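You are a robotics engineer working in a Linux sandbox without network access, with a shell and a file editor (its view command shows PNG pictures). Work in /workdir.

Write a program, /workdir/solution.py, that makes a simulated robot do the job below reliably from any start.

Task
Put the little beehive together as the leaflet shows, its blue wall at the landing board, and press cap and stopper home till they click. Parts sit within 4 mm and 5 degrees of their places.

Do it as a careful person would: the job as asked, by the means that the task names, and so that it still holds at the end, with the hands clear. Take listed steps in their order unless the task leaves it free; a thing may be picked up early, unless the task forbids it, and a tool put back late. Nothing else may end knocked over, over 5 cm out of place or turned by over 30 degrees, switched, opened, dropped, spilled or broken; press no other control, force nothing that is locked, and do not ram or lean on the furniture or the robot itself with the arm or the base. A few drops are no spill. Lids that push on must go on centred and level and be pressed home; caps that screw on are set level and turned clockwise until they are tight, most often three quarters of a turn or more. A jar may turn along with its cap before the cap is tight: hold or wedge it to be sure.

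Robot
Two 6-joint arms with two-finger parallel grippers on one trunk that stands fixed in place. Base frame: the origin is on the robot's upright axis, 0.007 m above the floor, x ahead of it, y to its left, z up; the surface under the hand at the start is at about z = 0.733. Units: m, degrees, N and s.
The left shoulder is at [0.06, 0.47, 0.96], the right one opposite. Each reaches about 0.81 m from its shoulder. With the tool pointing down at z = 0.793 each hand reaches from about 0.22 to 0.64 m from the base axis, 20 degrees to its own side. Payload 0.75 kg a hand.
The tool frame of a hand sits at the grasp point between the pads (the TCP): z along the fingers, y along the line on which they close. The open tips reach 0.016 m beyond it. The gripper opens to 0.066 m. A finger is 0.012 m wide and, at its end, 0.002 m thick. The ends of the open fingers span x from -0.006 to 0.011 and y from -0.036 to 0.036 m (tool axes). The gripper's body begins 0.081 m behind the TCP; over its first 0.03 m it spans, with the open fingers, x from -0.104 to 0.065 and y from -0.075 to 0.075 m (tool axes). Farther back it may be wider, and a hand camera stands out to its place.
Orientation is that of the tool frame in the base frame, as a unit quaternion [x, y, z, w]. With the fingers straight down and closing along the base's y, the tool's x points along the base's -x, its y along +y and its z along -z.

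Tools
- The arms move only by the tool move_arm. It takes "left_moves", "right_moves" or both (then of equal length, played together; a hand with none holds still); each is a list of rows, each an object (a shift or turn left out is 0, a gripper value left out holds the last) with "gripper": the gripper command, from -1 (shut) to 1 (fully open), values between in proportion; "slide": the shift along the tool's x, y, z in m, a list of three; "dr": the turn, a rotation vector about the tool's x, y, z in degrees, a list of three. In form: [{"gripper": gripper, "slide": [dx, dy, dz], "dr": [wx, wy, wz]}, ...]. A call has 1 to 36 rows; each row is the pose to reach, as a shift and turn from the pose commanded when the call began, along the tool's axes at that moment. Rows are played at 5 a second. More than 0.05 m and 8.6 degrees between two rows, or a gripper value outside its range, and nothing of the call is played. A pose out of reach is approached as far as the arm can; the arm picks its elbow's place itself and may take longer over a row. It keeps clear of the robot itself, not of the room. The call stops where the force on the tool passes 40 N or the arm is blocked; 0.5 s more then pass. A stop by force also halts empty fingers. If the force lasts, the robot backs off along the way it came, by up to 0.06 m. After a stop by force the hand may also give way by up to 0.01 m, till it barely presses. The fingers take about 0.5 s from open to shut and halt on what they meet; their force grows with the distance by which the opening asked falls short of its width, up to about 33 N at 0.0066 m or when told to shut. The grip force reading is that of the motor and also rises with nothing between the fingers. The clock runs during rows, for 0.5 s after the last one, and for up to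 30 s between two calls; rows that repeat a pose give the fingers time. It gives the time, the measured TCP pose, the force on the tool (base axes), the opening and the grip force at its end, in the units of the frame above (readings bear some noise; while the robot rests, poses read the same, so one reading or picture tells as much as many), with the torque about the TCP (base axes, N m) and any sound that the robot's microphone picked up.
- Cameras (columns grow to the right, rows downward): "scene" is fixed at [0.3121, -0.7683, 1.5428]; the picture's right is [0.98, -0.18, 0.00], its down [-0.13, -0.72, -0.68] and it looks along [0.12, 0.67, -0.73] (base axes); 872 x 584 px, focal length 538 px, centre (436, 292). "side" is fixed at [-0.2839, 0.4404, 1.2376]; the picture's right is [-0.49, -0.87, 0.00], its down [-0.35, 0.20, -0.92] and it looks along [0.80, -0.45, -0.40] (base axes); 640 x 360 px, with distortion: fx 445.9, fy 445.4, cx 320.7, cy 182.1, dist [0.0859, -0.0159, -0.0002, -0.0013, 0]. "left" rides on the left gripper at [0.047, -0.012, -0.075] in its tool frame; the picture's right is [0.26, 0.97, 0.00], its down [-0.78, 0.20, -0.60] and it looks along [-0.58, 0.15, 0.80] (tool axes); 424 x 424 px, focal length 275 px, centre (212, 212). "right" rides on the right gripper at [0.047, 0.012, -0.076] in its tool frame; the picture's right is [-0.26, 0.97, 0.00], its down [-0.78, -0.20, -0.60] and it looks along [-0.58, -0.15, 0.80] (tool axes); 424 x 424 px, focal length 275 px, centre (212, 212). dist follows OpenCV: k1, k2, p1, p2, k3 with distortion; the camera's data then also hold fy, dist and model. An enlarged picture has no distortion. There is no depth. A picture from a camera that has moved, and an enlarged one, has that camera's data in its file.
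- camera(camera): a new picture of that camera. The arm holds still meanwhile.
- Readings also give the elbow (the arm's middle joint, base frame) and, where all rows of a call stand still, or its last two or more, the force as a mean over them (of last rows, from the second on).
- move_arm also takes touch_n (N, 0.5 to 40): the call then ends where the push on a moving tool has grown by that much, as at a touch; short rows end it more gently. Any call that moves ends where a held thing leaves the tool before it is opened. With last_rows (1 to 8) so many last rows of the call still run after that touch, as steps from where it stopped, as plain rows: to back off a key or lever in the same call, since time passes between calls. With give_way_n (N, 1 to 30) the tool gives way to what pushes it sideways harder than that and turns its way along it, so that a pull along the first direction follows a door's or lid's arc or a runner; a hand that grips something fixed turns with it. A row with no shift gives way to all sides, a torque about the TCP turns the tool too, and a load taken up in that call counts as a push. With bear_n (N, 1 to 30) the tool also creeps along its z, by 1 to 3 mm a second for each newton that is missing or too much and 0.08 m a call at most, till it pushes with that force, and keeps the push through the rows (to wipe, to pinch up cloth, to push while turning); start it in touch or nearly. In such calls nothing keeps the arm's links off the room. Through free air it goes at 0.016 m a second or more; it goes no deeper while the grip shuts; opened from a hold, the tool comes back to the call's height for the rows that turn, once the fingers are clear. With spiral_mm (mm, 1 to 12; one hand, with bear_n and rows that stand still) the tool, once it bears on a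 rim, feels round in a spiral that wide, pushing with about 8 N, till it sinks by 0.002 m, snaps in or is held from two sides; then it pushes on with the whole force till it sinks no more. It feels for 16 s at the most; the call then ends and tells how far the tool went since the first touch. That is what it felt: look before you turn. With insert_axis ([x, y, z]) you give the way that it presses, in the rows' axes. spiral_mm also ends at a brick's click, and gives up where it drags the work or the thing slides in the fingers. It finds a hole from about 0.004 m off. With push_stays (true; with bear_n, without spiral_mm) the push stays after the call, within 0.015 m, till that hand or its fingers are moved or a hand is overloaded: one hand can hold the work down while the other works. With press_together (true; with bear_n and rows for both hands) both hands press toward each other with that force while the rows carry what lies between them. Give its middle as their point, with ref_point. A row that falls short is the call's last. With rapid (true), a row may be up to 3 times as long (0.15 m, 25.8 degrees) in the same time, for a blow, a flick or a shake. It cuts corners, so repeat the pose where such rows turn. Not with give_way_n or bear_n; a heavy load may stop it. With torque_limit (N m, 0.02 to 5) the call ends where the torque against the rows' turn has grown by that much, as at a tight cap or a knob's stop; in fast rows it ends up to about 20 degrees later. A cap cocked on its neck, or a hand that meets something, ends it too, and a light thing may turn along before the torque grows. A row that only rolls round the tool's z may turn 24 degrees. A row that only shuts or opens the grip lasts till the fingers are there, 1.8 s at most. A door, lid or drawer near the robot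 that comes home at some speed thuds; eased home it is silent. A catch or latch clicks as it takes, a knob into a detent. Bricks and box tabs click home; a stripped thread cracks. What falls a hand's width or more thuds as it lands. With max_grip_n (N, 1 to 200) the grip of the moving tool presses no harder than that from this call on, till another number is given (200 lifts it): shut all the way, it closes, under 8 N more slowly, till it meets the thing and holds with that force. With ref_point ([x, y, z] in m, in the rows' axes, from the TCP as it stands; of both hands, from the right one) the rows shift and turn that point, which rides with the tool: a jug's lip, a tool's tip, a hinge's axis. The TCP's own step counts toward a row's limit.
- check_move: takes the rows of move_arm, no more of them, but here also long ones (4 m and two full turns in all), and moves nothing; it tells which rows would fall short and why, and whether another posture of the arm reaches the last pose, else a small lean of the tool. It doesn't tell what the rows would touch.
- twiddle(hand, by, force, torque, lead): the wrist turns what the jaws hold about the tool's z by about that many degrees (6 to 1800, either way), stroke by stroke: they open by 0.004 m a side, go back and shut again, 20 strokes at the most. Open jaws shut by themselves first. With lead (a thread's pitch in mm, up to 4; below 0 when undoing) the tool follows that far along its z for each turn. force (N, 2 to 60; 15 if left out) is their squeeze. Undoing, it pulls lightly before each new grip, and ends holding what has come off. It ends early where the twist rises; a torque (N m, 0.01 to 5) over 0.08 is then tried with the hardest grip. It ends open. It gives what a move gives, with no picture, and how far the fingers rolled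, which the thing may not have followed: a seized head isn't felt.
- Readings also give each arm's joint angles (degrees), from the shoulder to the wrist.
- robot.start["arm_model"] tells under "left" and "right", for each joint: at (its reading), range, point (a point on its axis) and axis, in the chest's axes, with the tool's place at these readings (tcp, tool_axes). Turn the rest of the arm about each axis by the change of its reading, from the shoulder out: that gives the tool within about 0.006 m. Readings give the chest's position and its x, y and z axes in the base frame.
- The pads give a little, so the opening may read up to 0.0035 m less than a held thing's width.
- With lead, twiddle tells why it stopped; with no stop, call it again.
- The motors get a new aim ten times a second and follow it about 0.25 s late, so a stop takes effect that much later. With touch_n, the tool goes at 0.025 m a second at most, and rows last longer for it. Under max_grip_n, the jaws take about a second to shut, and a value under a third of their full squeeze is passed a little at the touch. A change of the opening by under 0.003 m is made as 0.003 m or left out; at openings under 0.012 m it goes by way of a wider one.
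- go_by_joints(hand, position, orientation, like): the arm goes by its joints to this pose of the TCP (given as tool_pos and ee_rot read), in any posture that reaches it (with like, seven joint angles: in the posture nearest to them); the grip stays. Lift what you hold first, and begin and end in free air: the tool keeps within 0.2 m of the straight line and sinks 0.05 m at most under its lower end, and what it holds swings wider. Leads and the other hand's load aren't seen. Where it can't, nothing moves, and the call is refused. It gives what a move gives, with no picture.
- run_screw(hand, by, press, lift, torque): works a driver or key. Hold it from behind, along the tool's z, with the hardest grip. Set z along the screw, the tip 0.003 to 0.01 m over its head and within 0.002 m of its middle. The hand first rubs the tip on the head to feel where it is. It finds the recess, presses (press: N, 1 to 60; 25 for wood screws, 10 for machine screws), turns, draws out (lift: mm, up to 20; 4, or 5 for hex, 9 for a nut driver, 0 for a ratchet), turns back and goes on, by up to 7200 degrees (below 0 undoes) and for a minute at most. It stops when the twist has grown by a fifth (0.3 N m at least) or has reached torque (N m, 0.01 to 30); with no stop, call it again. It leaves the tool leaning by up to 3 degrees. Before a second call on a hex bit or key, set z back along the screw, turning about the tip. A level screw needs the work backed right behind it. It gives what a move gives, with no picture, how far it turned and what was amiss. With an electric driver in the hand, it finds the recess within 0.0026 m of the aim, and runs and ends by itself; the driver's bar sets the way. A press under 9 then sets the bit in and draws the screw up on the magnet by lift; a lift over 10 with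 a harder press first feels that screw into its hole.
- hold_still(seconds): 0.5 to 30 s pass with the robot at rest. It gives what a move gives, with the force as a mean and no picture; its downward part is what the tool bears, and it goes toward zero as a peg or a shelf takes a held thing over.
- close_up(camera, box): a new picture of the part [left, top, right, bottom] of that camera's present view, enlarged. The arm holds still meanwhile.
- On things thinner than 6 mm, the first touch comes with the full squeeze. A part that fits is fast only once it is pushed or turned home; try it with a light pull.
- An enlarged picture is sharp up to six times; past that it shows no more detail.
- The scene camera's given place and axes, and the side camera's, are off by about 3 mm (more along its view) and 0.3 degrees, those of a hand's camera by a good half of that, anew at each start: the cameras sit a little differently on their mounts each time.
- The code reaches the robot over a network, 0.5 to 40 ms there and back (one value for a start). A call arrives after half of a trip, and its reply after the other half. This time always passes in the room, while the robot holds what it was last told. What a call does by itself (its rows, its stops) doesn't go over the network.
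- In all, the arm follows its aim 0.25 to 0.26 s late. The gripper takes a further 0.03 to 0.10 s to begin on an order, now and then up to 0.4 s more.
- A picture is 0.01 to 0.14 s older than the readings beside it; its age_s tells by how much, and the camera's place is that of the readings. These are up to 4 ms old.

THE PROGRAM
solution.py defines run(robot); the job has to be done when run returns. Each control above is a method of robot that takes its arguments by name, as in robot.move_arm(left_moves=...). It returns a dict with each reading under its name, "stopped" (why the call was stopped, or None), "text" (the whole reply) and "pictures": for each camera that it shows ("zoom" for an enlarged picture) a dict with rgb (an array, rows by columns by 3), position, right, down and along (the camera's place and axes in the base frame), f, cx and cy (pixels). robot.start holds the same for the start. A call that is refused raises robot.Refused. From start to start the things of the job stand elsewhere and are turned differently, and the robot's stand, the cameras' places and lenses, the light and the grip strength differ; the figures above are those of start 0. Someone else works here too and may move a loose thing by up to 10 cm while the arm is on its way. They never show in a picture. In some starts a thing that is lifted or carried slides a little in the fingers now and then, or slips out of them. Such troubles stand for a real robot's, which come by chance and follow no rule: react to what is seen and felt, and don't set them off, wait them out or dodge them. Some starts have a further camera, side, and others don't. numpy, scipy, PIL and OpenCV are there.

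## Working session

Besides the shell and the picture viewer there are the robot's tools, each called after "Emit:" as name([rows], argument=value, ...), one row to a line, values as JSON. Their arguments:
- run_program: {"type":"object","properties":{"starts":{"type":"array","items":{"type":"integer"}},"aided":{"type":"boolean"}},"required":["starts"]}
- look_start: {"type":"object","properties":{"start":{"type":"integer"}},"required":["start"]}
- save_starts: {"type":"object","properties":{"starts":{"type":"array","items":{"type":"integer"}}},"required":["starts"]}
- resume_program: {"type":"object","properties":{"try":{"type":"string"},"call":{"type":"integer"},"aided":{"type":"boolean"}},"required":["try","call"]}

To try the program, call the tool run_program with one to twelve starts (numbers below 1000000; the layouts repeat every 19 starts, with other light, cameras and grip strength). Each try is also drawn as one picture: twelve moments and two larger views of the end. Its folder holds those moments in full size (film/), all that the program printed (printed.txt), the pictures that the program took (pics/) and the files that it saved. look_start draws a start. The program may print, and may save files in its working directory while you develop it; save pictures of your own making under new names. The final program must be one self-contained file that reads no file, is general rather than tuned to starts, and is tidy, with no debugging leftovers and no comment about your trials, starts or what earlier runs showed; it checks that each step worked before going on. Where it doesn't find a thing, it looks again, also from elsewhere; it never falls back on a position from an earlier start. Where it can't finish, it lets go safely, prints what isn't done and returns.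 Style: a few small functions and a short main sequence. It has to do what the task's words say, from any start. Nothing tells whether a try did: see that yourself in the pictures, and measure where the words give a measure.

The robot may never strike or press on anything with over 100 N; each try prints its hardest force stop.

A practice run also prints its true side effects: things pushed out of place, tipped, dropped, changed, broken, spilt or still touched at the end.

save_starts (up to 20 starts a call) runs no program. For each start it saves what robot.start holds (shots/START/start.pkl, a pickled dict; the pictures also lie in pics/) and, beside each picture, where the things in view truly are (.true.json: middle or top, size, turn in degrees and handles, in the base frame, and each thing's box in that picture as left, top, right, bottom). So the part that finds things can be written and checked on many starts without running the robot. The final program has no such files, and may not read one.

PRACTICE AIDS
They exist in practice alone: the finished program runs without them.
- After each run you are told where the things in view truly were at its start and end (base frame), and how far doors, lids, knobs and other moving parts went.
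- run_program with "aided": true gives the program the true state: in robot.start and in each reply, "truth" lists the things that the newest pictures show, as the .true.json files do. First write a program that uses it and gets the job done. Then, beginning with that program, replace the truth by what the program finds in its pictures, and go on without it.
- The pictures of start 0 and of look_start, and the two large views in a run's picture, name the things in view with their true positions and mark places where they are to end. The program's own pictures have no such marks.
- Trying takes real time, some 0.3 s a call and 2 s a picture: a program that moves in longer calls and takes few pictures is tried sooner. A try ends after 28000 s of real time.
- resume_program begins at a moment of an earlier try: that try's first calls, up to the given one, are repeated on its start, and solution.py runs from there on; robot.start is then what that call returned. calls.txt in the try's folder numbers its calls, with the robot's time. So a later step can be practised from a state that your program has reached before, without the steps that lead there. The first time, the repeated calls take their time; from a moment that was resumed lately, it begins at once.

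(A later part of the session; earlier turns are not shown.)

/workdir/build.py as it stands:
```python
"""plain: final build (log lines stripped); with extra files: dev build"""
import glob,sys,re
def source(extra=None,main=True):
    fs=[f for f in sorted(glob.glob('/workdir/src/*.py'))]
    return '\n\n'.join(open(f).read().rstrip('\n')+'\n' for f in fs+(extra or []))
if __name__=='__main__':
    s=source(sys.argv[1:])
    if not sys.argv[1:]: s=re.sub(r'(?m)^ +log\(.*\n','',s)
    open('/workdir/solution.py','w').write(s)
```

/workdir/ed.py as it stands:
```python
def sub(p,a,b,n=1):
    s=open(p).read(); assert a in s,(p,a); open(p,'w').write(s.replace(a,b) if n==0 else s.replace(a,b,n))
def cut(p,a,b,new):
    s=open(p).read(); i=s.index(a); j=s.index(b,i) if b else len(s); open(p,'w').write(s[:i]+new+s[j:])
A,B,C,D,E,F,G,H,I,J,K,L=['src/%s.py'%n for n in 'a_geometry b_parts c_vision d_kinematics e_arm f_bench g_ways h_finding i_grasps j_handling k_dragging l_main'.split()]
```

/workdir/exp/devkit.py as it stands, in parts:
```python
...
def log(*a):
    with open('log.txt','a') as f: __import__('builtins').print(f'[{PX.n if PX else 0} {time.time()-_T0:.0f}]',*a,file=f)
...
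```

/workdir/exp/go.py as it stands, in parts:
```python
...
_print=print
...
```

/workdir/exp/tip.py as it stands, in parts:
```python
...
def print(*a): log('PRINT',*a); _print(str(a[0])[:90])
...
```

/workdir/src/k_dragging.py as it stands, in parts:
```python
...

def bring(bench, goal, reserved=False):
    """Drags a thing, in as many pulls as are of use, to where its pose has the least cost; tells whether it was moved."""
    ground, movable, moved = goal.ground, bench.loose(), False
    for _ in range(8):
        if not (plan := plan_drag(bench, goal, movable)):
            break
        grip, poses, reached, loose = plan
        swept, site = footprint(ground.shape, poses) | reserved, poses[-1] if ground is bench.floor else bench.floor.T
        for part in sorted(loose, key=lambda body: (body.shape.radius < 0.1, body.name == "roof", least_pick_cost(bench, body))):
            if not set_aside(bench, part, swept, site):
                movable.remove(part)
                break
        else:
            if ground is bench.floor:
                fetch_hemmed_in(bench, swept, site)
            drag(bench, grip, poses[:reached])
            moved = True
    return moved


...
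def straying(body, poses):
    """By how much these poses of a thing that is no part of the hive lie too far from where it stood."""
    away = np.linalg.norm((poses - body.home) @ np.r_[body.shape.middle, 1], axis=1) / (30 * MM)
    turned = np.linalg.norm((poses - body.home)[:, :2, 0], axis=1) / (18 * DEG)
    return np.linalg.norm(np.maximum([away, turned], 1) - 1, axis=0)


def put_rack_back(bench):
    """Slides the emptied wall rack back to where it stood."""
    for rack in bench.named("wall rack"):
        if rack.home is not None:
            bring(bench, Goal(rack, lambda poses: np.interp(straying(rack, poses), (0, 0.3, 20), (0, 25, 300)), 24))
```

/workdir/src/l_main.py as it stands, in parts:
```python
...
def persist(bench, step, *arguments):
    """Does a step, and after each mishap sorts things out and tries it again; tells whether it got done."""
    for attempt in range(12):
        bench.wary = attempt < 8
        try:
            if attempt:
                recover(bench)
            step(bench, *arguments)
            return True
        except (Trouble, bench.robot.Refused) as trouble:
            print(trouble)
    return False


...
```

```bash
cd /workdir && cat src/j_handling.py && cat exp/go.py
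```

```text
# ---------------------------------------------------------------- taking and passing on

def opening(bench, part, tool, width):
    """The finger gap that leaves the most room both inside and outside the fingers."""
    gaps = np.minimum(width + np.arange(5, 28, 2), 66)
    balls = placed(tool, hand_balls(gaps))
    outside, own = room(balls, bench.obstacles(part)) / MM, room(balls, [part] if part else []) / MM
    inside = (gaps - width) / 2 - 2 * (np.maximum.accumulate(own) - own)
    return gaps[np.argmax(np.minimum(outside + 1, inside) + gaps / 50)]


def look_among(bench, part, guesses, seats=()):
    """Looks which of several guessed poses a part has; gives its support."""
    return bench.look(part, around(np.vstack([apply(T, part.shape.corners) for T in guesses]), 0), 3, guesses, seats)[part]


def swings(arm, hold):
    """The poses that a part may have come to by sliding and swinging between the fingers."""
    return [arm.T @ shift(*PINCH) @ turn("y", swing) @ shift(z=min(abs(swing), 3)) @ shift(*-PINCH) @ inv(hold)
            for swing in (0, -15, 15, -32, 32, -50, 50, -70, 70)]


def confirm(bench, part, points=None, scale=1.0):
    """Looks at a part, and complains if it or a thing near it does not show where it should be."""
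    before = part.base.hold if part.base in bench.arms else None
    support = bench.look(part, points, scale)
    if part.fallen and scale > 1 and support[part][0] < 0.3 and support[part][1] > 100 and bench.wary:
        look_among(bench, part, [was := part.T, *(was @ M for M in lookalikes(part.shape, False))])
        if apart(was, part.T)[1] > 45:
            raise Trouble(f"the {part.name} is another way round")
    if before is not None:
        slipped = lambda *most: np.greater(apart(before @ shift(*PINCH), part.base.hold @ shift(*PINCH)), most).any()
        if slipped(4, 6) or support[part][0] < 0.2 and support[part][1] > 30:
            support[part] = look_among(bench, part, [part.T, *swings(part.base, before)])
        if slipped(8, 8):
            raise Trouble(f"the {part.name} has shifted in the fingers")
    near = [body for body in bench.resting(part)
            if not body.base and np.linalg.norm(body.middle - part.middle) < body.shape.radius + 0.15]
    for body in (part, *near):
        if astray(support[body]) and astray(bench.look(body, scale=4)[body]) and bench.wary:
            raise Trouble(f"the {body.name} is not where it was")


def locate(bench, part, guesses):
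    look_among(bench, part, guesses)
    confirm(bench, part, scale=2)


def pinch(bench, arm, part, k, lean=0):
    """Brings the open fingers round a part by one of its grasps, looking on the way, and shuts them."""
    grasps = grasps_of(part.name)
    grasp, width = grasps.askew(lean)[k], grasps.spans(lean)[k]
    gap = opening(bench, part, part.T @ grasp, width)
    part.misses.append(grasp)
    travel(bench, arm, part.T @ grasp @ shift(z=-50), gap)
    confirm(bench, part, scale=3)
    arm.glide(part.T @ grasp @ shift(z=-22))
    confirm(bench, part, around(apply(part.T @ grasp, PINCH * MM), 30))
    arm.settle(part.T @ grasp @ shift(z=-20), [PINCH * MM], (gap - width) / 4 + 0.5, 3)
    arm.glide(part.T @ grasp, 8, free=False)
    if arm.settle(part.T @ grasp, [PINCH * MM], 1.5, 4, free=False) > 4:
        raise Trouble(f"the fingers do not get round the {part.name}")
    arm.grip(0)
    if grasps.width[k] and not max(grasps.width[k] - 4, 0.8) < arm.gap < width + 3:
        arm.grip(gap)
        if len(part.misses) > 2 and part in bench.loose():
            let_go(bench, arm, part)
            bench.lose(part)
        raise Trouble(f"the fingers missed the {part.name}")
    part.misses.pop()
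    if racked(part) and lean:
        slant = lean_of(part) + lean
        part.T = leaning(part, np.clip(slant, -8, 8))
        arm.glide(part.T @ grasps.askew(slant - lean_of(part))[k], 4, free=False)


def seize(arm, part, k):
    """Notes that the part is now in the hand, with the pinched place squarely between the fingers."""
    at = grasps_of(part.name).at[k]
    A = inv(arm.T) @ part.T @ at
    swing = Rotation.align_vectors([(0, np.sign(A[1, 1]), 0)], [A[:3, 1]])[0].as_rotvec()
    arm.held, arm.hold, part.base = part, at @ inv(nudged(A, np.r_[0, -A[1, 3], 0, swing])), arm


def let_go(bench, arm, part):
    """Opens the fingers as far as there is room, and draws them back."""
    arm.held = None
    arm.grip(opening(bench, part, arm.T, arm.gap + 1))
    arm.glide(arm.T @ shift(z=-32), 10)


def lift_clear(bench, arm, least=LIFT):
    """Raises the hand by at least so much if it can, and on till its load is free of the things about it."""
    if arm.held and (under := TRUNK.shape.high - arm.held.corners.min(0))[::2].min() > 0:
        arm.glide(shift(under[0] / MM + 8, 0, 3) @ arm.T, 6, free=False)  # the trunk overhangs the table
    tools = np.array([shift(z=height) for height in range(0, 140, 12)]) @ arm.T
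    postures = backward(arm.shoulder, tools)
    tools = tools[:max(np.isfinite(np.cumsum(strain(postures))).sum(), (postures[:3, 2] > 22 * DEG).sum(), 1)]
    tools = tools[min(least // 12, len(tools) - 1):]
    spare = room(placed(tools @ inv(arm.hold), arm.held.shape.balls), bench.obstacles(), 20 * MM) if arm.held else 0
    if least or np.argmax(spare):
        arm.glide(tools[np.argmax(spare)], 6, free=False)


def take(bench, arm, part, k, lean):
    """Picks a part up with one of its grasps; if what it stood in comes along, it is put back."""
    pinch(bench, arm, part, k, lean)
    base, rest, low = part.base, part.T, arm.T
    seize(arm, part, k)
    lift_clear(bench, arm)
    if base and astray(bench.look(base)[base]):
        arm.glide(low, 4, free=False)
        part.base, part.T, part.misses = base, rest, [*part.misses, arm.hold]
        let_go(bench, arm, part)
        raise Trouble(f"the {part.name} sticks in the {base.name}")
    confirm(bench, part, scale=2)
    lift_clear(bench, arm, 0)


def hand_over(bench, giver, onward):
    """Passes a part to the other hand, which takes it by the grasp that is best for what follows."""
    part, taker = giver.held, bench.other(giver)
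    k, meeting = plan_meeting(bench, giver, onward)
    park(bench, taker)
    travel(bench, giver, meeting)
    pinch(bench, taker, part, k)
    seize(taker, part, k)
    let_go(bench, giver, part)
    park(bench, giver)
    return taker


def fetch(bench, part, place):
    """Gets a part into a hand that can set it in its place."""
    grasps = grasps_of(part.name)
    if part.base not in bench.arms:
        confirm(bench, part, scale=3)
        face_arms(bench, part)
        onward = onward_costs(bench, part, place, 3)
        picks = {arm: pick_costs(bench, arm, part) for arm in bench.arms}
        arm = min(bench.arms, key=lambda arm: (picks[arm][0] + onward[arm]).min())
        costs = picks[arm][0] + onward[arm]
        if not np.isfinite(costs.min()):
            bench.urgency *= 2
            raise Trouble(f"the {part.name} is out of reach")
        park(bench, bench.other(arm))
        take(bench, arm, part, costs.argmin(), picks[arm][1][costs.argmin()])
    for later in (2, 1, 0, 0):
        arm = part.base
        onward = onward_costs(bench, part, place, later)[bench.other(arm)]
        direct = place_costs(bench, arm, part, place, arm.hold[None], np.array([arm.gap]))[0][0]
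        if direct + grasps.slippage_cost(arm.hold) <= HAND_OVER_COST + 1 + (grasps.beside(arm.hold, arm.gap) + onward).min():
            break
        hand_over(bench, arm, onward)
    return part.base


# ---------------------------------------------------------------- setting parts in

def put_down(bench, arm, place):
    """Sets the held part on the table."""
    part = arm.held
    seat = place.poses()[place_costs(bench, arm, part, place, arm.hold[None], np.array([arm.gap]))[1][0]]
    travel(bench, arm, shift(z=place.entry + HOVER) @ seat @ arm.hold)
    confirm(bench, part, scale=3)
    arm.glide(shift(z=-2) @ seat @ arm.hold, 4, free=False)
    arm.ease()
    part.base, part.T = None, seat
    let_go(bench, arm, part)
    confirm(bench, part, scale=3)


def bear_down(arm, limit):
    """Pushes straight down, ever harder, till there is a click or the force reaches the limit, and eases off again."""
    rest, ordered, torque = arm.aim, backward(arm.origin, arm.aim), -arm.lever(arm.q)[2]
    for newtons in range(3, 48, 3):
        if arm.clicked or np.linalg.norm(arm.force) > limit:
            break
        arm.send(line(arm.aim, forward(arm.origin, ordered + newtons * torque / STIFFNESS)[0], 4, 2))
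        log('press', newtons, arm.force, arm.T[:3, 3] * 1e3)
    arm.send(line(arm.aim, rest, 10, 4))


def top_of(part, aside=0):
    """The point of a part's surface straight over its middle, or over a point beside that."""
    column = np.r_[part.middle + aside, 0] + np.outer(np.arange(60, -60, -0.25) * MM, (0, 0, 1, 0))
    return column[np.argmax(room(column[:, None], [part]) <= 0), :3]


def touch_top(bench, arm, part, attitude, aside=0):
    """Sets the tips of the shut fingers on top of a part."""
    above = lambda height: shift(z=height) @ pose(top_of(part, aside), attitude) @ shift(*-PINCH)
    travel(bench, arm, above(25))
    arm.grip(0)
    confirm(bench, part, scale=2)
    arm.settle(above(8), [PINCH * MM], 1.5, 4)
    arm.glide(above(0), 3, free=False)


class Insertion:
    """The way of a held part into the seat that suits the hand best."""

    def __init__(self, bench, arm, place):
        self.bench, self.arm, self.place, self.part = bench, arm, place, arm.held
        self.choice = place_costs(bench, arm, arm.held, place, arm.hold[None], np.array([arm.gap]))[1][0]

    @property
    def seat(self):
        return self.place.poses()[self.choice]

    def tool(self, height):
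        return shift(z=height) @ self.seat @ self.place.lean @ self.arm.hold

    def feet(self):
        """How far the part's feet are from where they belong (mm)."""
        return (apply(self.part.T, self.place.feet) - apply(self.seat, self.place.feet)) / MM

    def approach(self):
        travel(self.bench, self.arm, shift(z=self.place.entry + HOVER) @ self.seat @ self.place.stand_off @ self.arm.hold)
        confirm(self.bench, self.part, scale=3)
        if self.place.entry > self.place.mouth:
            self.arm.settle(self.tool(self.place.entry + 6), apply(inv(self.arm.hold), [(0, 0, 0)]), (1.5, 1.5, 5), 3)

    def enter(self):
        """Tries the mouth, aiming against each miss, till the part's feet are in."""
        arm, mouth, aim = self.arm, self.place.mouth, np.zeros(2)
        look = lambda: confirm(self.bench, self.part, around(apply(shift(z=mouth) @ self.seat, self.place.feet), 22))
        for attempt in range(8):
            aside = shift(*aim + self.bench.random.normal(size=2) * 0.2 * max(attempt - 2, 0))
            arm.glide(aside @ self.tool(mouth + 5), 10)
            look()
            arm.settle(aside @ self.tool(mouth + 3), apply(inv(arm.hold), self.place.feet), (0.7, 0.7, 2))
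            arm.glide(aside @ self.tool(mouth - 8), 3, free=False)
            look()
            log('   mouth', offset(self.seat, self.part.T) * SC, self.feet()[:, 2].max() - mouth, aside[:2, 3] * 1e3)
            if arm.clicked or self.feet()[:, 2].max() < mouth - 3.2 and np.abs(self.feet()[:, :2]).max() < 4:
                return
            aim = np.clip(0.6 * (aim - self.feet()[:, :2].mean(0)), -1.5, 1.5)
        raise Trouble(f"the {self.part.name} does not go in")

    def sink(self):
        """Lowers the part to its seat, or to where it may drop the rest of the way; where it sticks, it is eased and aimed anew."""
        arm, drop = self.arm, self.place.drop
        for beyond in (2, 4, 7, 12):
            arm.glide(self.tool(drop - beyond), 8, free=False)
            confirm(self.bench, self.part)
            height = self.feet()[:, 2].max()
            log('   down', offset(self.seat, self.part.T) * SC, self.arm.force, height)
            if arm.clicked or height < 1.2 * drop + 3 + 3 * self.place.clicks or beyond == 12:
                break
            arm.glide(self.tool(height + 3), 4, free=False)
            arm.settle(self.tool(height + 2), apply(inv(arm.hold), self.place.feet), (0.7, 0.7, 3), 4, free=False)

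    def check(self):
        """Looks whether the part that was let go has stayed, from elsewhere too if it hardly shows."""
        bench, part = self.bench, self.part
        if self.arm.thudded:
            bench.lose(part)
            raise Trouble(f"the {part.name} has fallen")
        guesses = [self.seat, *line(self.seat, part.T, 12, 90)]
        if look_among(bench, part, guesses, [self.seat])[1] < 50 or not self.place.holds(part):
            park(bench, self.arm)
            for _ in outlooks_on(bench, [part.middle]):
                look_among(bench, part, guesses, [self.seat])
                confirm(bench, part, scale=0.5)
        confirm(bench, part, scale=0.5)


def set_in(bench, arm, place):
    """Lowers the held part into its place, presses it home if it is one that clicks, and lets it go."""
    part, way = arm.held, Insertion(bench, arm, place)
    way.approach()
    way.enter()
    way.sink()
    if place.clicks:
        bear_down(arm, 27)
    part.base, arm.thudded, attitude = place.base, False, arm.T[:3, :3]
    let_go(bench, arm, part)
    way.check()
    if place.clicks and not arm.clicked:
        touch_top(bench, arm, part, attitude)
        bear_down(arm, 36)
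        arm.glide(shift(z=30) @ arm.T)
        way.check()
        arm.clicked |= abs(way.feet()[:, 2].mean()) < 0.6  # it lies as low as only a part that has snapped does
    log('   SEATED', part.name, (inv(way.seat) @ part.T)[:3, 3] * 1e3, offset(way.seat, part.T)[3:] / DEG, arm.clicked)
    if not place.holds(part) or place.clicks and not arm.clicked:
        raise Trouble(f"the {part.name} does not sit right")
RES=None
UPTO=17
_run,_Bench,_fill,_survey=run,Bench,fill,survey
_wrap('set_aside',lambda b,p,*s:(p.name,)); _wrap('recover',lambda b:()); _wrap('touch_top',lambda b,a,p,t,*r:(p.name,t[:,2]))
_print=print
def print(*a): log('PRINT',*a); _print(str(a[0])[:90])
def fill(bench,place):
    if place.part: return
    snap(bench,f'FILL {LEAFLET.index(place)} {place.name}'); _fill(bench,place)
def run(robot):
    bench=begin(robot,RES)
    try:
        if RES or persist(bench,survey):
            for place in LEAFLET[:UPTO]:
                if not persist(bench,fill,place): break
        snap(bench,'TIDY')
        for step in (empty_hands,put_rack_back,stand_back): persist(bench,step)
        snap(bench,'END')
        print('missing %s'%[p.name for p in LEAFLET if not p.part][:3])
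    except Exception: log('CRASH',traceback.format_exc()); snap(bench,'crash'); raise
```

```bash
cd /workdir && cat src/e_arm.py src/g_ways.py
```

```text
# ---------------------------------------------------------------- one arm

class Friction:
    """A joint rests anywhere in a band about its command; this keeps track of the bands' middles and half widths."""

    HALF = np.array([0.1, 0.8, 0.3, 0.2, 0.2, 0.2]) * DEG
    DRIFT = np.array([[0.08, 0.2, 0.25, 0.15, 0.2, 0.1], [0.01, 0.07, 0.04, 0.02, 0.02, 0.02]]).T * DEG

    def __init__(self):
        self.bands = np.c_[np.zeros(6), self.HALF]
        self.covariance = np.eye(2) * np.c_[np.full(6, DEG), self.HALF / 2][:, None] ** 2

    def lag(self, sense, torque):
        """How far the joints trail their commands, when they turn forward (1), back (-1) or are to rest (0).

        The shoulder's band sinks and widens with the torque on it.
        """
        sag = 0.157 * (torque - 4) - 0.069 * (torque - 7) * sense[1]
        return self.bands[:, 0] - sense * self.bands[:, 1] + np.eye(6)[1] * sag * DEG

    def learn(self, sense, miss, went):
        self.covariance += np.eye(2) * self.DRIFT[:, None] ** 2 * (0.02 + np.abs(went[:5]).max() / (30 * DEG))
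        stuck = sense * went < 0.06 * DEG
        miss = np.clip(miss, -1.5 * DEG, 1.5 * DEG) - stuck * sense * self.HALF / 8
        for j in np.nonzero(sense)[0]:
            row = np.array([1, -sense[j]])
            gain = self.covariance[j] @ row / (row @ self.covariance[j] @ row + (0.08 * DEG) ** 2)
            self.bands[j] += gain * miss[j]
            self.covariance[j] -= np.outer(gain, row @ self.covariance[j]) * (not stuck[j])
        self.bands[:, 1] = np.clip(self.bands[:, 1], 0, 2.5 * self.HALF)


def last_command(poses, text):
    """Where the command has got to on its way through some poses, by what the robot tells of a row that fell short."""
    if not (short := re.search(r"\(row (\d+):.*?short by ([\d.]+) m and ([\d.]+) degrees", text)):
        return poses[-1]
    goal, before, missing = poses[int(short[1])], poses[int(short[1]) - 1], np.array([float(short[2]) / MM, float(short[3])])
    return min(line(goal, before, 0.5, 0.1), key=lambda T: np.abs(missing - apart(T, goal)).sum())


class Arm:
    """Moves one hand to true poses, allowing for joint friction and for the errors of the readings."""

    LOCAL = np.r_[[0.6 * MM] * 3, [0.2 * DEG] * 3] ** 2
    PRIOR = np.r_[np.array([0.5, 0.8, 0.8, 1.5, 1.5, 1.2, 0.4, 0.4, 0.4, 0.4, 0.7, 0.3, 0.3, 0.3, 0.15, 0.15]) * DEG,
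                  [8 * MM] * 3, [0.6 * MM] * 3] ** 2

    def __init__(self, robot, side):
        start = robot.start
        self.robot, self.side = robot, side
        self.origin = start["chest position"] + np.array(start["arm_model"][side]["point"][1]) @ start["chest axes"]
        self.errors, self.covariance = np.zeros(28), np.diag(np.r_[self.LOCAL, self.PRIOR])
        self.friction, self.short = Friction(), np.zeros(6)  # by how much the joints last fell short while in touch
        self.held, self.hold = None, None  # the part in the hand, and the tool's pose in that part's frame
        self.clicked = self.thudded = self.shut = False
        self.note(start)
        self.aim = self.read
        view = View(start["pictures"][side])
        fit([view], [Body("fingers", OPEN_FINGERS, self.read)], [Play([view], spread(2, 0.2))], limits=(18, 9, 4), spacing=3)
        self.view, self.mount = view, inv(self.read) @ view.T

    @property
    def shoulder(self):
        return self.origin + self.errors[22:25]

    @property
    def load(self):
        return HEFT.get(self.held.name, 0) if self.held else 0

    @property
    def lens(self):
        self.view.T = self.T @ self.mount
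        return self.view

    def note(self, reply):
        self.read = pose(reply[self.side + "_tool_pos"], Rotation.from_quat(reply[self.side + "_ee_rot"]).as_matrix())
        self.q = backward(self.origin, self.read)
        self.gap = reply[self.side + "_finger_gap"] / MM
        self.force = np.array(reply[self.side + "_wrist_force"])
        self.T, self.moved = nudged(self.read, self.effects(self.q) @ self.errors), True
        if self.held:
            self.held.T = self.T @ inv(self.hold)

    def listen(self, reply):
        self.clicked |= "snap" in reply["text"] or "click" in reply["text"]
        self.thudded |= "thud" in reply["text"]

    def effects(self, q):
        """How each kind of error moves the tool: a local one, joint zeros and gains, base and tool."""
        T, J = forward(self.shoulder, q)[0], jacobian(self.shoulder, q)
        lean = np.vstack([np.cross(np.eye(3), T[:3, 3] - self.shoulder).T, np.eye(3)])
        tool = np.kron(np.eye(2), T[:3, :3])
        return np.hstack([np.eye(6), J, J * (q - [0, 0.5, 1.2, 0, 1.2, 0]), lean[:, :2], tool[:, 3:5],
                          np.eye(6)[:, :3], tool[:, :3]])

    def play(self, riders):
        """The play of the hand's pose, for the views and bodies that ride on it."""
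        self.covariance[:6, :6] += np.diag(self.LOCAL) / 2
        A = self.effects(self.q)
        return Play(riders, np.linalg.cholesky(A @ self.covariance @ A.T), self.T[:3, 3])

    def learn(self, play):
        """Takes in where the pictures have put that play."""
        A, before = self.effects(self.q), play.basis @ play.basis.T
        gain = self.covariance @ A.T @ inv(before)
        self.errors += gain @ (offset(self.read, nudged(self.T, play.basis @ play.amount)) - A @ self.errors)
        self.covariance -= gain @ (before - play.doubt) @ gain.T
        self.T, self.moved = nudged(self.read, A @ self.errors), False

    def joints_for(self, T):
        """The joint readings at which the hand truly has this pose."""
        q = backward(self.shoulder, T)
        for _ in range(2):
            q = backward(self.origin, nudged(T, -self.effects(q) @ self.errors))
        return q

    def send(self, aims, gap=None):
        """Plays commanded poses and sets the finger gap near their end."""
        for done in range(0, len(aims), 36):
            chunk = np.array(aims[done:done + 36])
            rows = [{"slide": D[:3, 3].tolist(), "dr": (rotvec(D[:3, :3]) / DEG).tolist()} for D in inv(self.aim) @ chunk]
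            if gap is not None and done + 36 >= len(aims):
                rows[-3:][0]["gripper"] = float(np.clip(gap / 33 - 1, -1, 1))
                self.shut = gap == 0
            reply = self.robot.move_arm(**{self.side + "_moves": rows})
            self.note(reply)
            self.listen(reply)
            self.aim = self.read if reply["stopped"] else last_command([self.aim, *chunk], reply["text"])
            if reply["stopped"] or np.greater(apart(self.aim, chunk[-1]), (8, 2)).any():
                raise Trouble(reply["stopped"] or f"the {self.side} hand falls short")

    def follow(self, postures, gap=None, free=True):
        """Goes through joint postures, each joint led by the lag that its friction causes."""
        before, mark, sense, aims, ordered = self.q, self.q, np.zeros(6), [self.aim], backward(self.origin, self.aim)
        for q in postures:
            moves = np.abs(q - mark) > 0.01 * DEG
            sense, mark = np.where(moves, np.sign(q - mark), sense), np.where(moves, q, mark)
            lag = self.friction.lag(sense, shoulder_torque(self.origin, q, self.load))
            last, ordered = ordered, np.clip(q - lag, LIMITS[0] + DEG, LIMITS[1])
            rows = int(abs(np.log(ordered[2] / last[2])) / 0.08) + 1  # a stretched elbow that bends fast reads as a blow
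            for T in forward(self.origin, np.linspace(last, ordered, rows + 1)[1:])[0]:
                aims += line(aims[-1], T, 48, 8.3)
        if apart(*aims[-2:])[0] < 2:  # the motors pass over so small a step unless the hand rolls as well
            aims.insert(-1, aims[-1] @ turn("z", -0.55 * (sense[5] or 1)))
        self.send(aims[1:], gap)
        keep = np.exp(-np.abs(self.q - before).max() / (40 * DEG))
        self.errors[:6] *= keep
        self.covariance[:6] *= keep
        self.covariance[:, :6] *= keep
        self.covariance[:6, :6] += np.diag(self.LOCAL) * (1 - keep ** 2)
        self.short = np.clip(postures[-1] - self.q, -DEG, DEG) * (not free)
        if free and np.linalg.norm(self.force) > 20 and apart(self.read, forward(self.origin, postures[-1])[0])[0] > 20:
            raise Trouble(f"the {self.side} hand has met something")
        if free:
            self.friction.learn(sense, self.q - ordered - lag, self.q - before)

    def glide(self, T, step=15, gap=None, free=True):
        """Moves in a straight line, by so many millimetres a row."""
        self.follow([self.joints_for(P) for P in line(self.T, T, step, 5)], gap, free)

    def lever(self, q):
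        """How the finger tips move with each joint."""
        J = jacobian(self.shoulder, q)
        return J[:3] + np.cross(J[3:].T, forward(self.shoulder, q)[0][:3, :3] @ PINCH * MM).T

    def haul(self, tools, forces, lead=0, step=6):
        """Goes through tool poses with the joints led so far that the finger tips push with these forces, and eases off.

        Gives by how much the joints still fell short.
        """
        stretches = zip([self.T, *tools], tools, np.broadcast_to(forces, (len(tools), 3)))
        rows = [(self.joints_for(T), force) for a, b, force in stretches for T in line(a, b, step, 3)]
        rows += rows[-1:] * max(5 - len(rows), 1)
        self.follow([q + min((k + 1) / 4, 1) * (lead + force @ self.lever(q) / STIFFNESS) for k, (q, force) in enumerate(rows)], free=False)
        log('   hauled', rows[-1][1], 'read', self.force, 'gap', self.gap, 'short', offset(self.T, tools[-1]) * SC)
        short = rows[-1][0] - self.q
        self.ease()
        return short

    def ease(self):
        """Stops pressing on what the hand touches."""
        self.follow([self.q], free=False)

    def settle(self, T, points, slack, tries=12, free=True):
        """Creeps up on a pose till these points of the tool frame lie within the slack (mm, base axes)."""
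        slack, goal = np.broadcast_to(slack, 3) * MM, apply(T, points)
        for attempt in range(tries + 1):
            now = apply(self.T, points)
            miss = (goal - now) / slack
            if np.linalg.norm(miss, axis=1).max() < 1 + 0.08 * attempt or attempt == tries:
                break
            J = jacobian(self.shoulder, self.q)
            rows = np.vstack([(J[:3] + np.cross(J[3:].T, p - self.T[:3, 3]).T) / slack[:, None] for p in now])
            rows = np.vstack([rows / np.sqrt(len(now)), J[3:] / (0.6 * DEG)])
            want = np.r_[miss.ravel() / np.sqrt(len(now)), offset(self.T, T)[3:] / (0.6 * DEG)]
            self.follow([self.q + self.short + self.fewest_joints(rows, want)], free=free)
        return np.linalg.norm(miss, axis=1).max()

    def fewest_joints(self, rows, want):
        """The joint step that best meets rows @ step = want, given that each joint that moves scatters."""
        best, scatter = (np.inf, None), (rows ** 2).sum(0) * (0.05 * DEG) ** 2
        for used in map(np.array, list(itertools.product((False, True), repeat=6))[1:]):
            A, step = rows[:, used], np.zeros(6)
            step[used] = np.linalg.solve(A.T @ A + np.eye(used.sum()) / (6 * DEG) ** 2, A.T @ want)
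            cost = ((rows @ step - want) ** 2).sum() + scatter[used].sum()
            best = min(best, (cost, step), key=first)
        return best[1]

    def grip(self, gap):
        self.send([self.aim] * 2, gap)

    def bodies(self):
        """The arm as solids that hide things from the cameras."""
        _, elbow, wrist = forward(self.shoulder, self.q)
        waist = about("z", self.q[0])
        return [*(Body("finger", FINGERS[s], self.T @ shift(y=s * self.gap / 2)) for s in (-1, 1)),
                Body("palm", PALM, self.T),
                Body("forearm", LINK, pose(elbow, waist @ about("y", self.q[1] + self.q[2]))),
                Body("upper arm", LINK, pose(self.shoulder, waist @ about("y", self.q[1] + CRANK)))]

    def balls(self, postures=None, gap=None):
        """Balls that cover the arm and its load."""
        hand = hand_balls(self.gap if gap is None else gap)
        if self.held:
            hand = np.vstack([hand, placed(inv(self.hold), self.held.shape.balls)])
        return arm_balls(self.shoulder, backward(self.shoulder, self.T[None]) if postures is None else postures, hand)
# ---------------------------------------------------------------- ways through free air

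def joint_way(arm, start, end):
    """Postures from one to another, a row apart, easing in and out."""
    T = forward(arm.shoulder, np.linspace(start, end, 7))[0]
    rows = int(6 * max(max(mm / 28, degrees / 5.5) for mm, degrees in map(apart, T, T[1:]))) + 2
    share = np.cumsum(np.minimum(np.minimum(np.arange(rows), np.arange(rows)[::-1]) + 1, 3))
    return start + np.outer(share / share[-1], end - start)


def clearance(bench, arm, postures, gap=None, left_out=()):
    """The room that an arm and its load have at each posture."""
    balls = arm.balls(postures, gap)
    return np.minimum(room(balls, bench.obstacles(*left_out)), room_between(balls, bench.other(arm).balls()))


def detours(random):
    """Ways to leave a tool pose: up or back at first, then at random."""
    for up, back in ((0, 0), (50, 0), (0, 60), (120, 0), (80, 80), (-60, 0)):
        yield 0, lambda T: shift(z=up) @ T @ shift(z=-back)
    for _ in range(250):
        twist = spread(45, 14) @ random.normal(size=6) * random.uniform(0.2, 1.5)
        yield random.random(), lambda T: shift(z=25) @ nudged(T, twist) @ shift(z=-15)


def free_way(arm, start, end, clear, random):
    """Postures that link two others by clear stretches, grown from both ends."""
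    outs, ins = [[start]], [[end]]
    for share, leave in detours(random):
        for ways, opposite in ((outs, ins), (ins, outs)):
            way = ways[int(share * len(ways))]
            q = backward(arm.shoulder, leave(forward(arm.shoulder, way[-1])[0]))
            if not np.allclose(q, way[-1]):
                if not (np.isfinite(strain(q)) and clear(way[-1], q)):
                    continue
                ways.append(way := [*way, q])
            for rest in sorted(opposite, key=lambda other: np.abs(other[-1] - q).sum())[:4]:
                if clear(q, rest[-1]):
                    whole = way + rest[::-1] if ways is outs else rest + way[::-1]
                    for k in range(len(whole) - 2, 0, -1):
                        if clear(whole[k - 1], whole[k + 1]):
                            del whole[k]
                    return whole[1:]
    raise Trouble(f"the {arm.side} arm has no free way")


def wend(bench, arm, T, gap=None):
    """Takes a hand to a pose by a way that keeps clear of everything."""
    start, end = backward(arm.shoulder, np.array([arm.T, T]))
    at_ends = np.r_[clearance(bench, arm, start[None]), clearance(bench, arm, end[None])]
    overhang = bench.overhang(arm.balls(np.array([start, end]))).max() + 25 * MM
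    load = lambda *postures: burden(arm.shoulder, postures, arm.load).max()

    def clear(a, b):
        postures = np.linspace(a, b, 2 * len(joint_way(arm, a, b)))
        if bench.overhang(arm.balls(postures)).max() > overhang or load(*postures) > load(start, end) + 1:
            return False
        gone = np.linalg.norm(forward(arm.shoulder, postures)[0][:, None, :3, 3] - [arm.T[:3, 3], T[:3, 3]], axis=2)
        return (clearance(bench, arm, postures) > np.minimum((at_ends - 3 * MM + 0.06 * gone).min(1), 22 * MM)).all()

    stations = [arm.q, *(arm.joints_for(forward(arm.shoulder, q)[0]) for q in free_way(arm, start, end, clear, bench.random))]
    arm.follow(np.vstack([joint_way(arm, a, b) for a, b in zip(stations, stations[1:])]), gap)


def park(bench, arm, *coming):
    """Folds an arm out of the other's way and of its coming postures; the camera faces the table, and a load stays over it."""
    other, outward = bench.other(arm), np.sign(arm.shoulder[1])
    posture = np.array([-22, 12, 72, 0, 85, 0] if arm.held else [-66 * outward, -13, 103, 0, 72, 0])
    postures = (posture + outward * np.outer((0, 18, 36, 55), np.eye(6)[0])) * DEG
    spare = room_between(arm.balls(postures), other.balls(np.array([other.q, *coming])).reshape(-1, 4))
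    posture = postures[np.argmax(np.minimum(spare, 40 * MM))]
    if np.abs(arm.q - posture).max() > 10 * DEG:
        wend(bench, arm, forward(arm.shoulder, posture)[0])


def travel(bench, arm, T, gap=None):
    """Takes a hand to a pose; the other arm, if idle, makes room for it to work there."""
    other, coming = bench.other(arm), backward(arm.shoulder, np.array([T, T @ shift(z=50), shift(z=50) @ T, shift(z=100) @ T]))
    if not other.held and room_between(arm.balls(coming), other.balls()).min() < 30 * MM:
        park(bench, other, *coming)
    wend(bench, arm, T, gap)
```

```bash
cd /workdir && cat > /tmp/e.py <<'EOF'
from ed import *
sub(K,'''def bring(bench, goal, reserved=False):''','''def bring(bench, goal, reserved=False, pulls=8):''')
sub(K,'''    for _ in range(8):
        if not (plan := plan_drag''','''    for _ in range(pulls):
        if not (plan := plan_drag''')
sub(K,'''(0, 0.3, 20), (0, 25, 300)), 24))
''','''(0, 0.3, 20), (0, 25, 300)), 24), pulls=14)
            if straying(rack, rack.T[None])[0] > 0.6:
                print("The wall rack is not back where it stood.")
''')
sub(L,'''        except (Trouble, bench.robot.Refused) as trouble:''','''        except Exception as trouble:''')
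EOF
PYTHONPATH=$PYTHONPATH:/workdir python3 /tmp/e.py; tail -12 src/k_dragging.py; timeout 500 ./mk 2 5; df -h /workdir | tail -1; du -sh runs
```

```text
    away = np.linalg.norm((poses - body.home) @ np.r_[body.shape.middle, 1], axis=1) / (30 * MM)
    turned = np.linalg.norm((poses - body.home)[:, :2, 0], axis=1) / (18 * DEG)
    return np.linalg.norm(np.maximum([away, turned], 1) - 1, axis=0)


def put_rack_back(bench):
    """Slides the emptied wall rack back to where it stood."""
    for rack in bench.named("wall rack"):
        if rack.home is not None:
            bring(bench, Goal(rack, lambda poses: np.interp(straying(rack, poses), (0, 0.3, 20), (0, 25, 300)), 24), pulls=14)
            if straying(rack, rack.T[None])[0] > 0.6:
                print("The wall rack is not back where it stood.")
missing []
missing []
/dev/vda        252G   17G   65G  21% /
13G	runs
```

```bash
cd /workdir && python3 - <<'EOF'
s=open('exp/go.py').read()
s=s.replace("def print(*a): log('PRINT',*a); _print(str(a[0])[:90])","""def print(*a):
    log('PRINT',*a); _print(str(a[0])[:90])
    if isinstance(a[0],Exception) and not isinstance(a[0],Trouble): log('CRASH',traceback.format_exc()); _print('CRASH')""")
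open('exp/go.py','w').write(s)
EOF
find runs/05* runs/060* runs/061* -name 'look*.pkl' -delete; du -sh runs; python3 build.py exp/devkit.py exp/go.py; cp -r src old/src_ctx18a
```

```text
12G	runs
```

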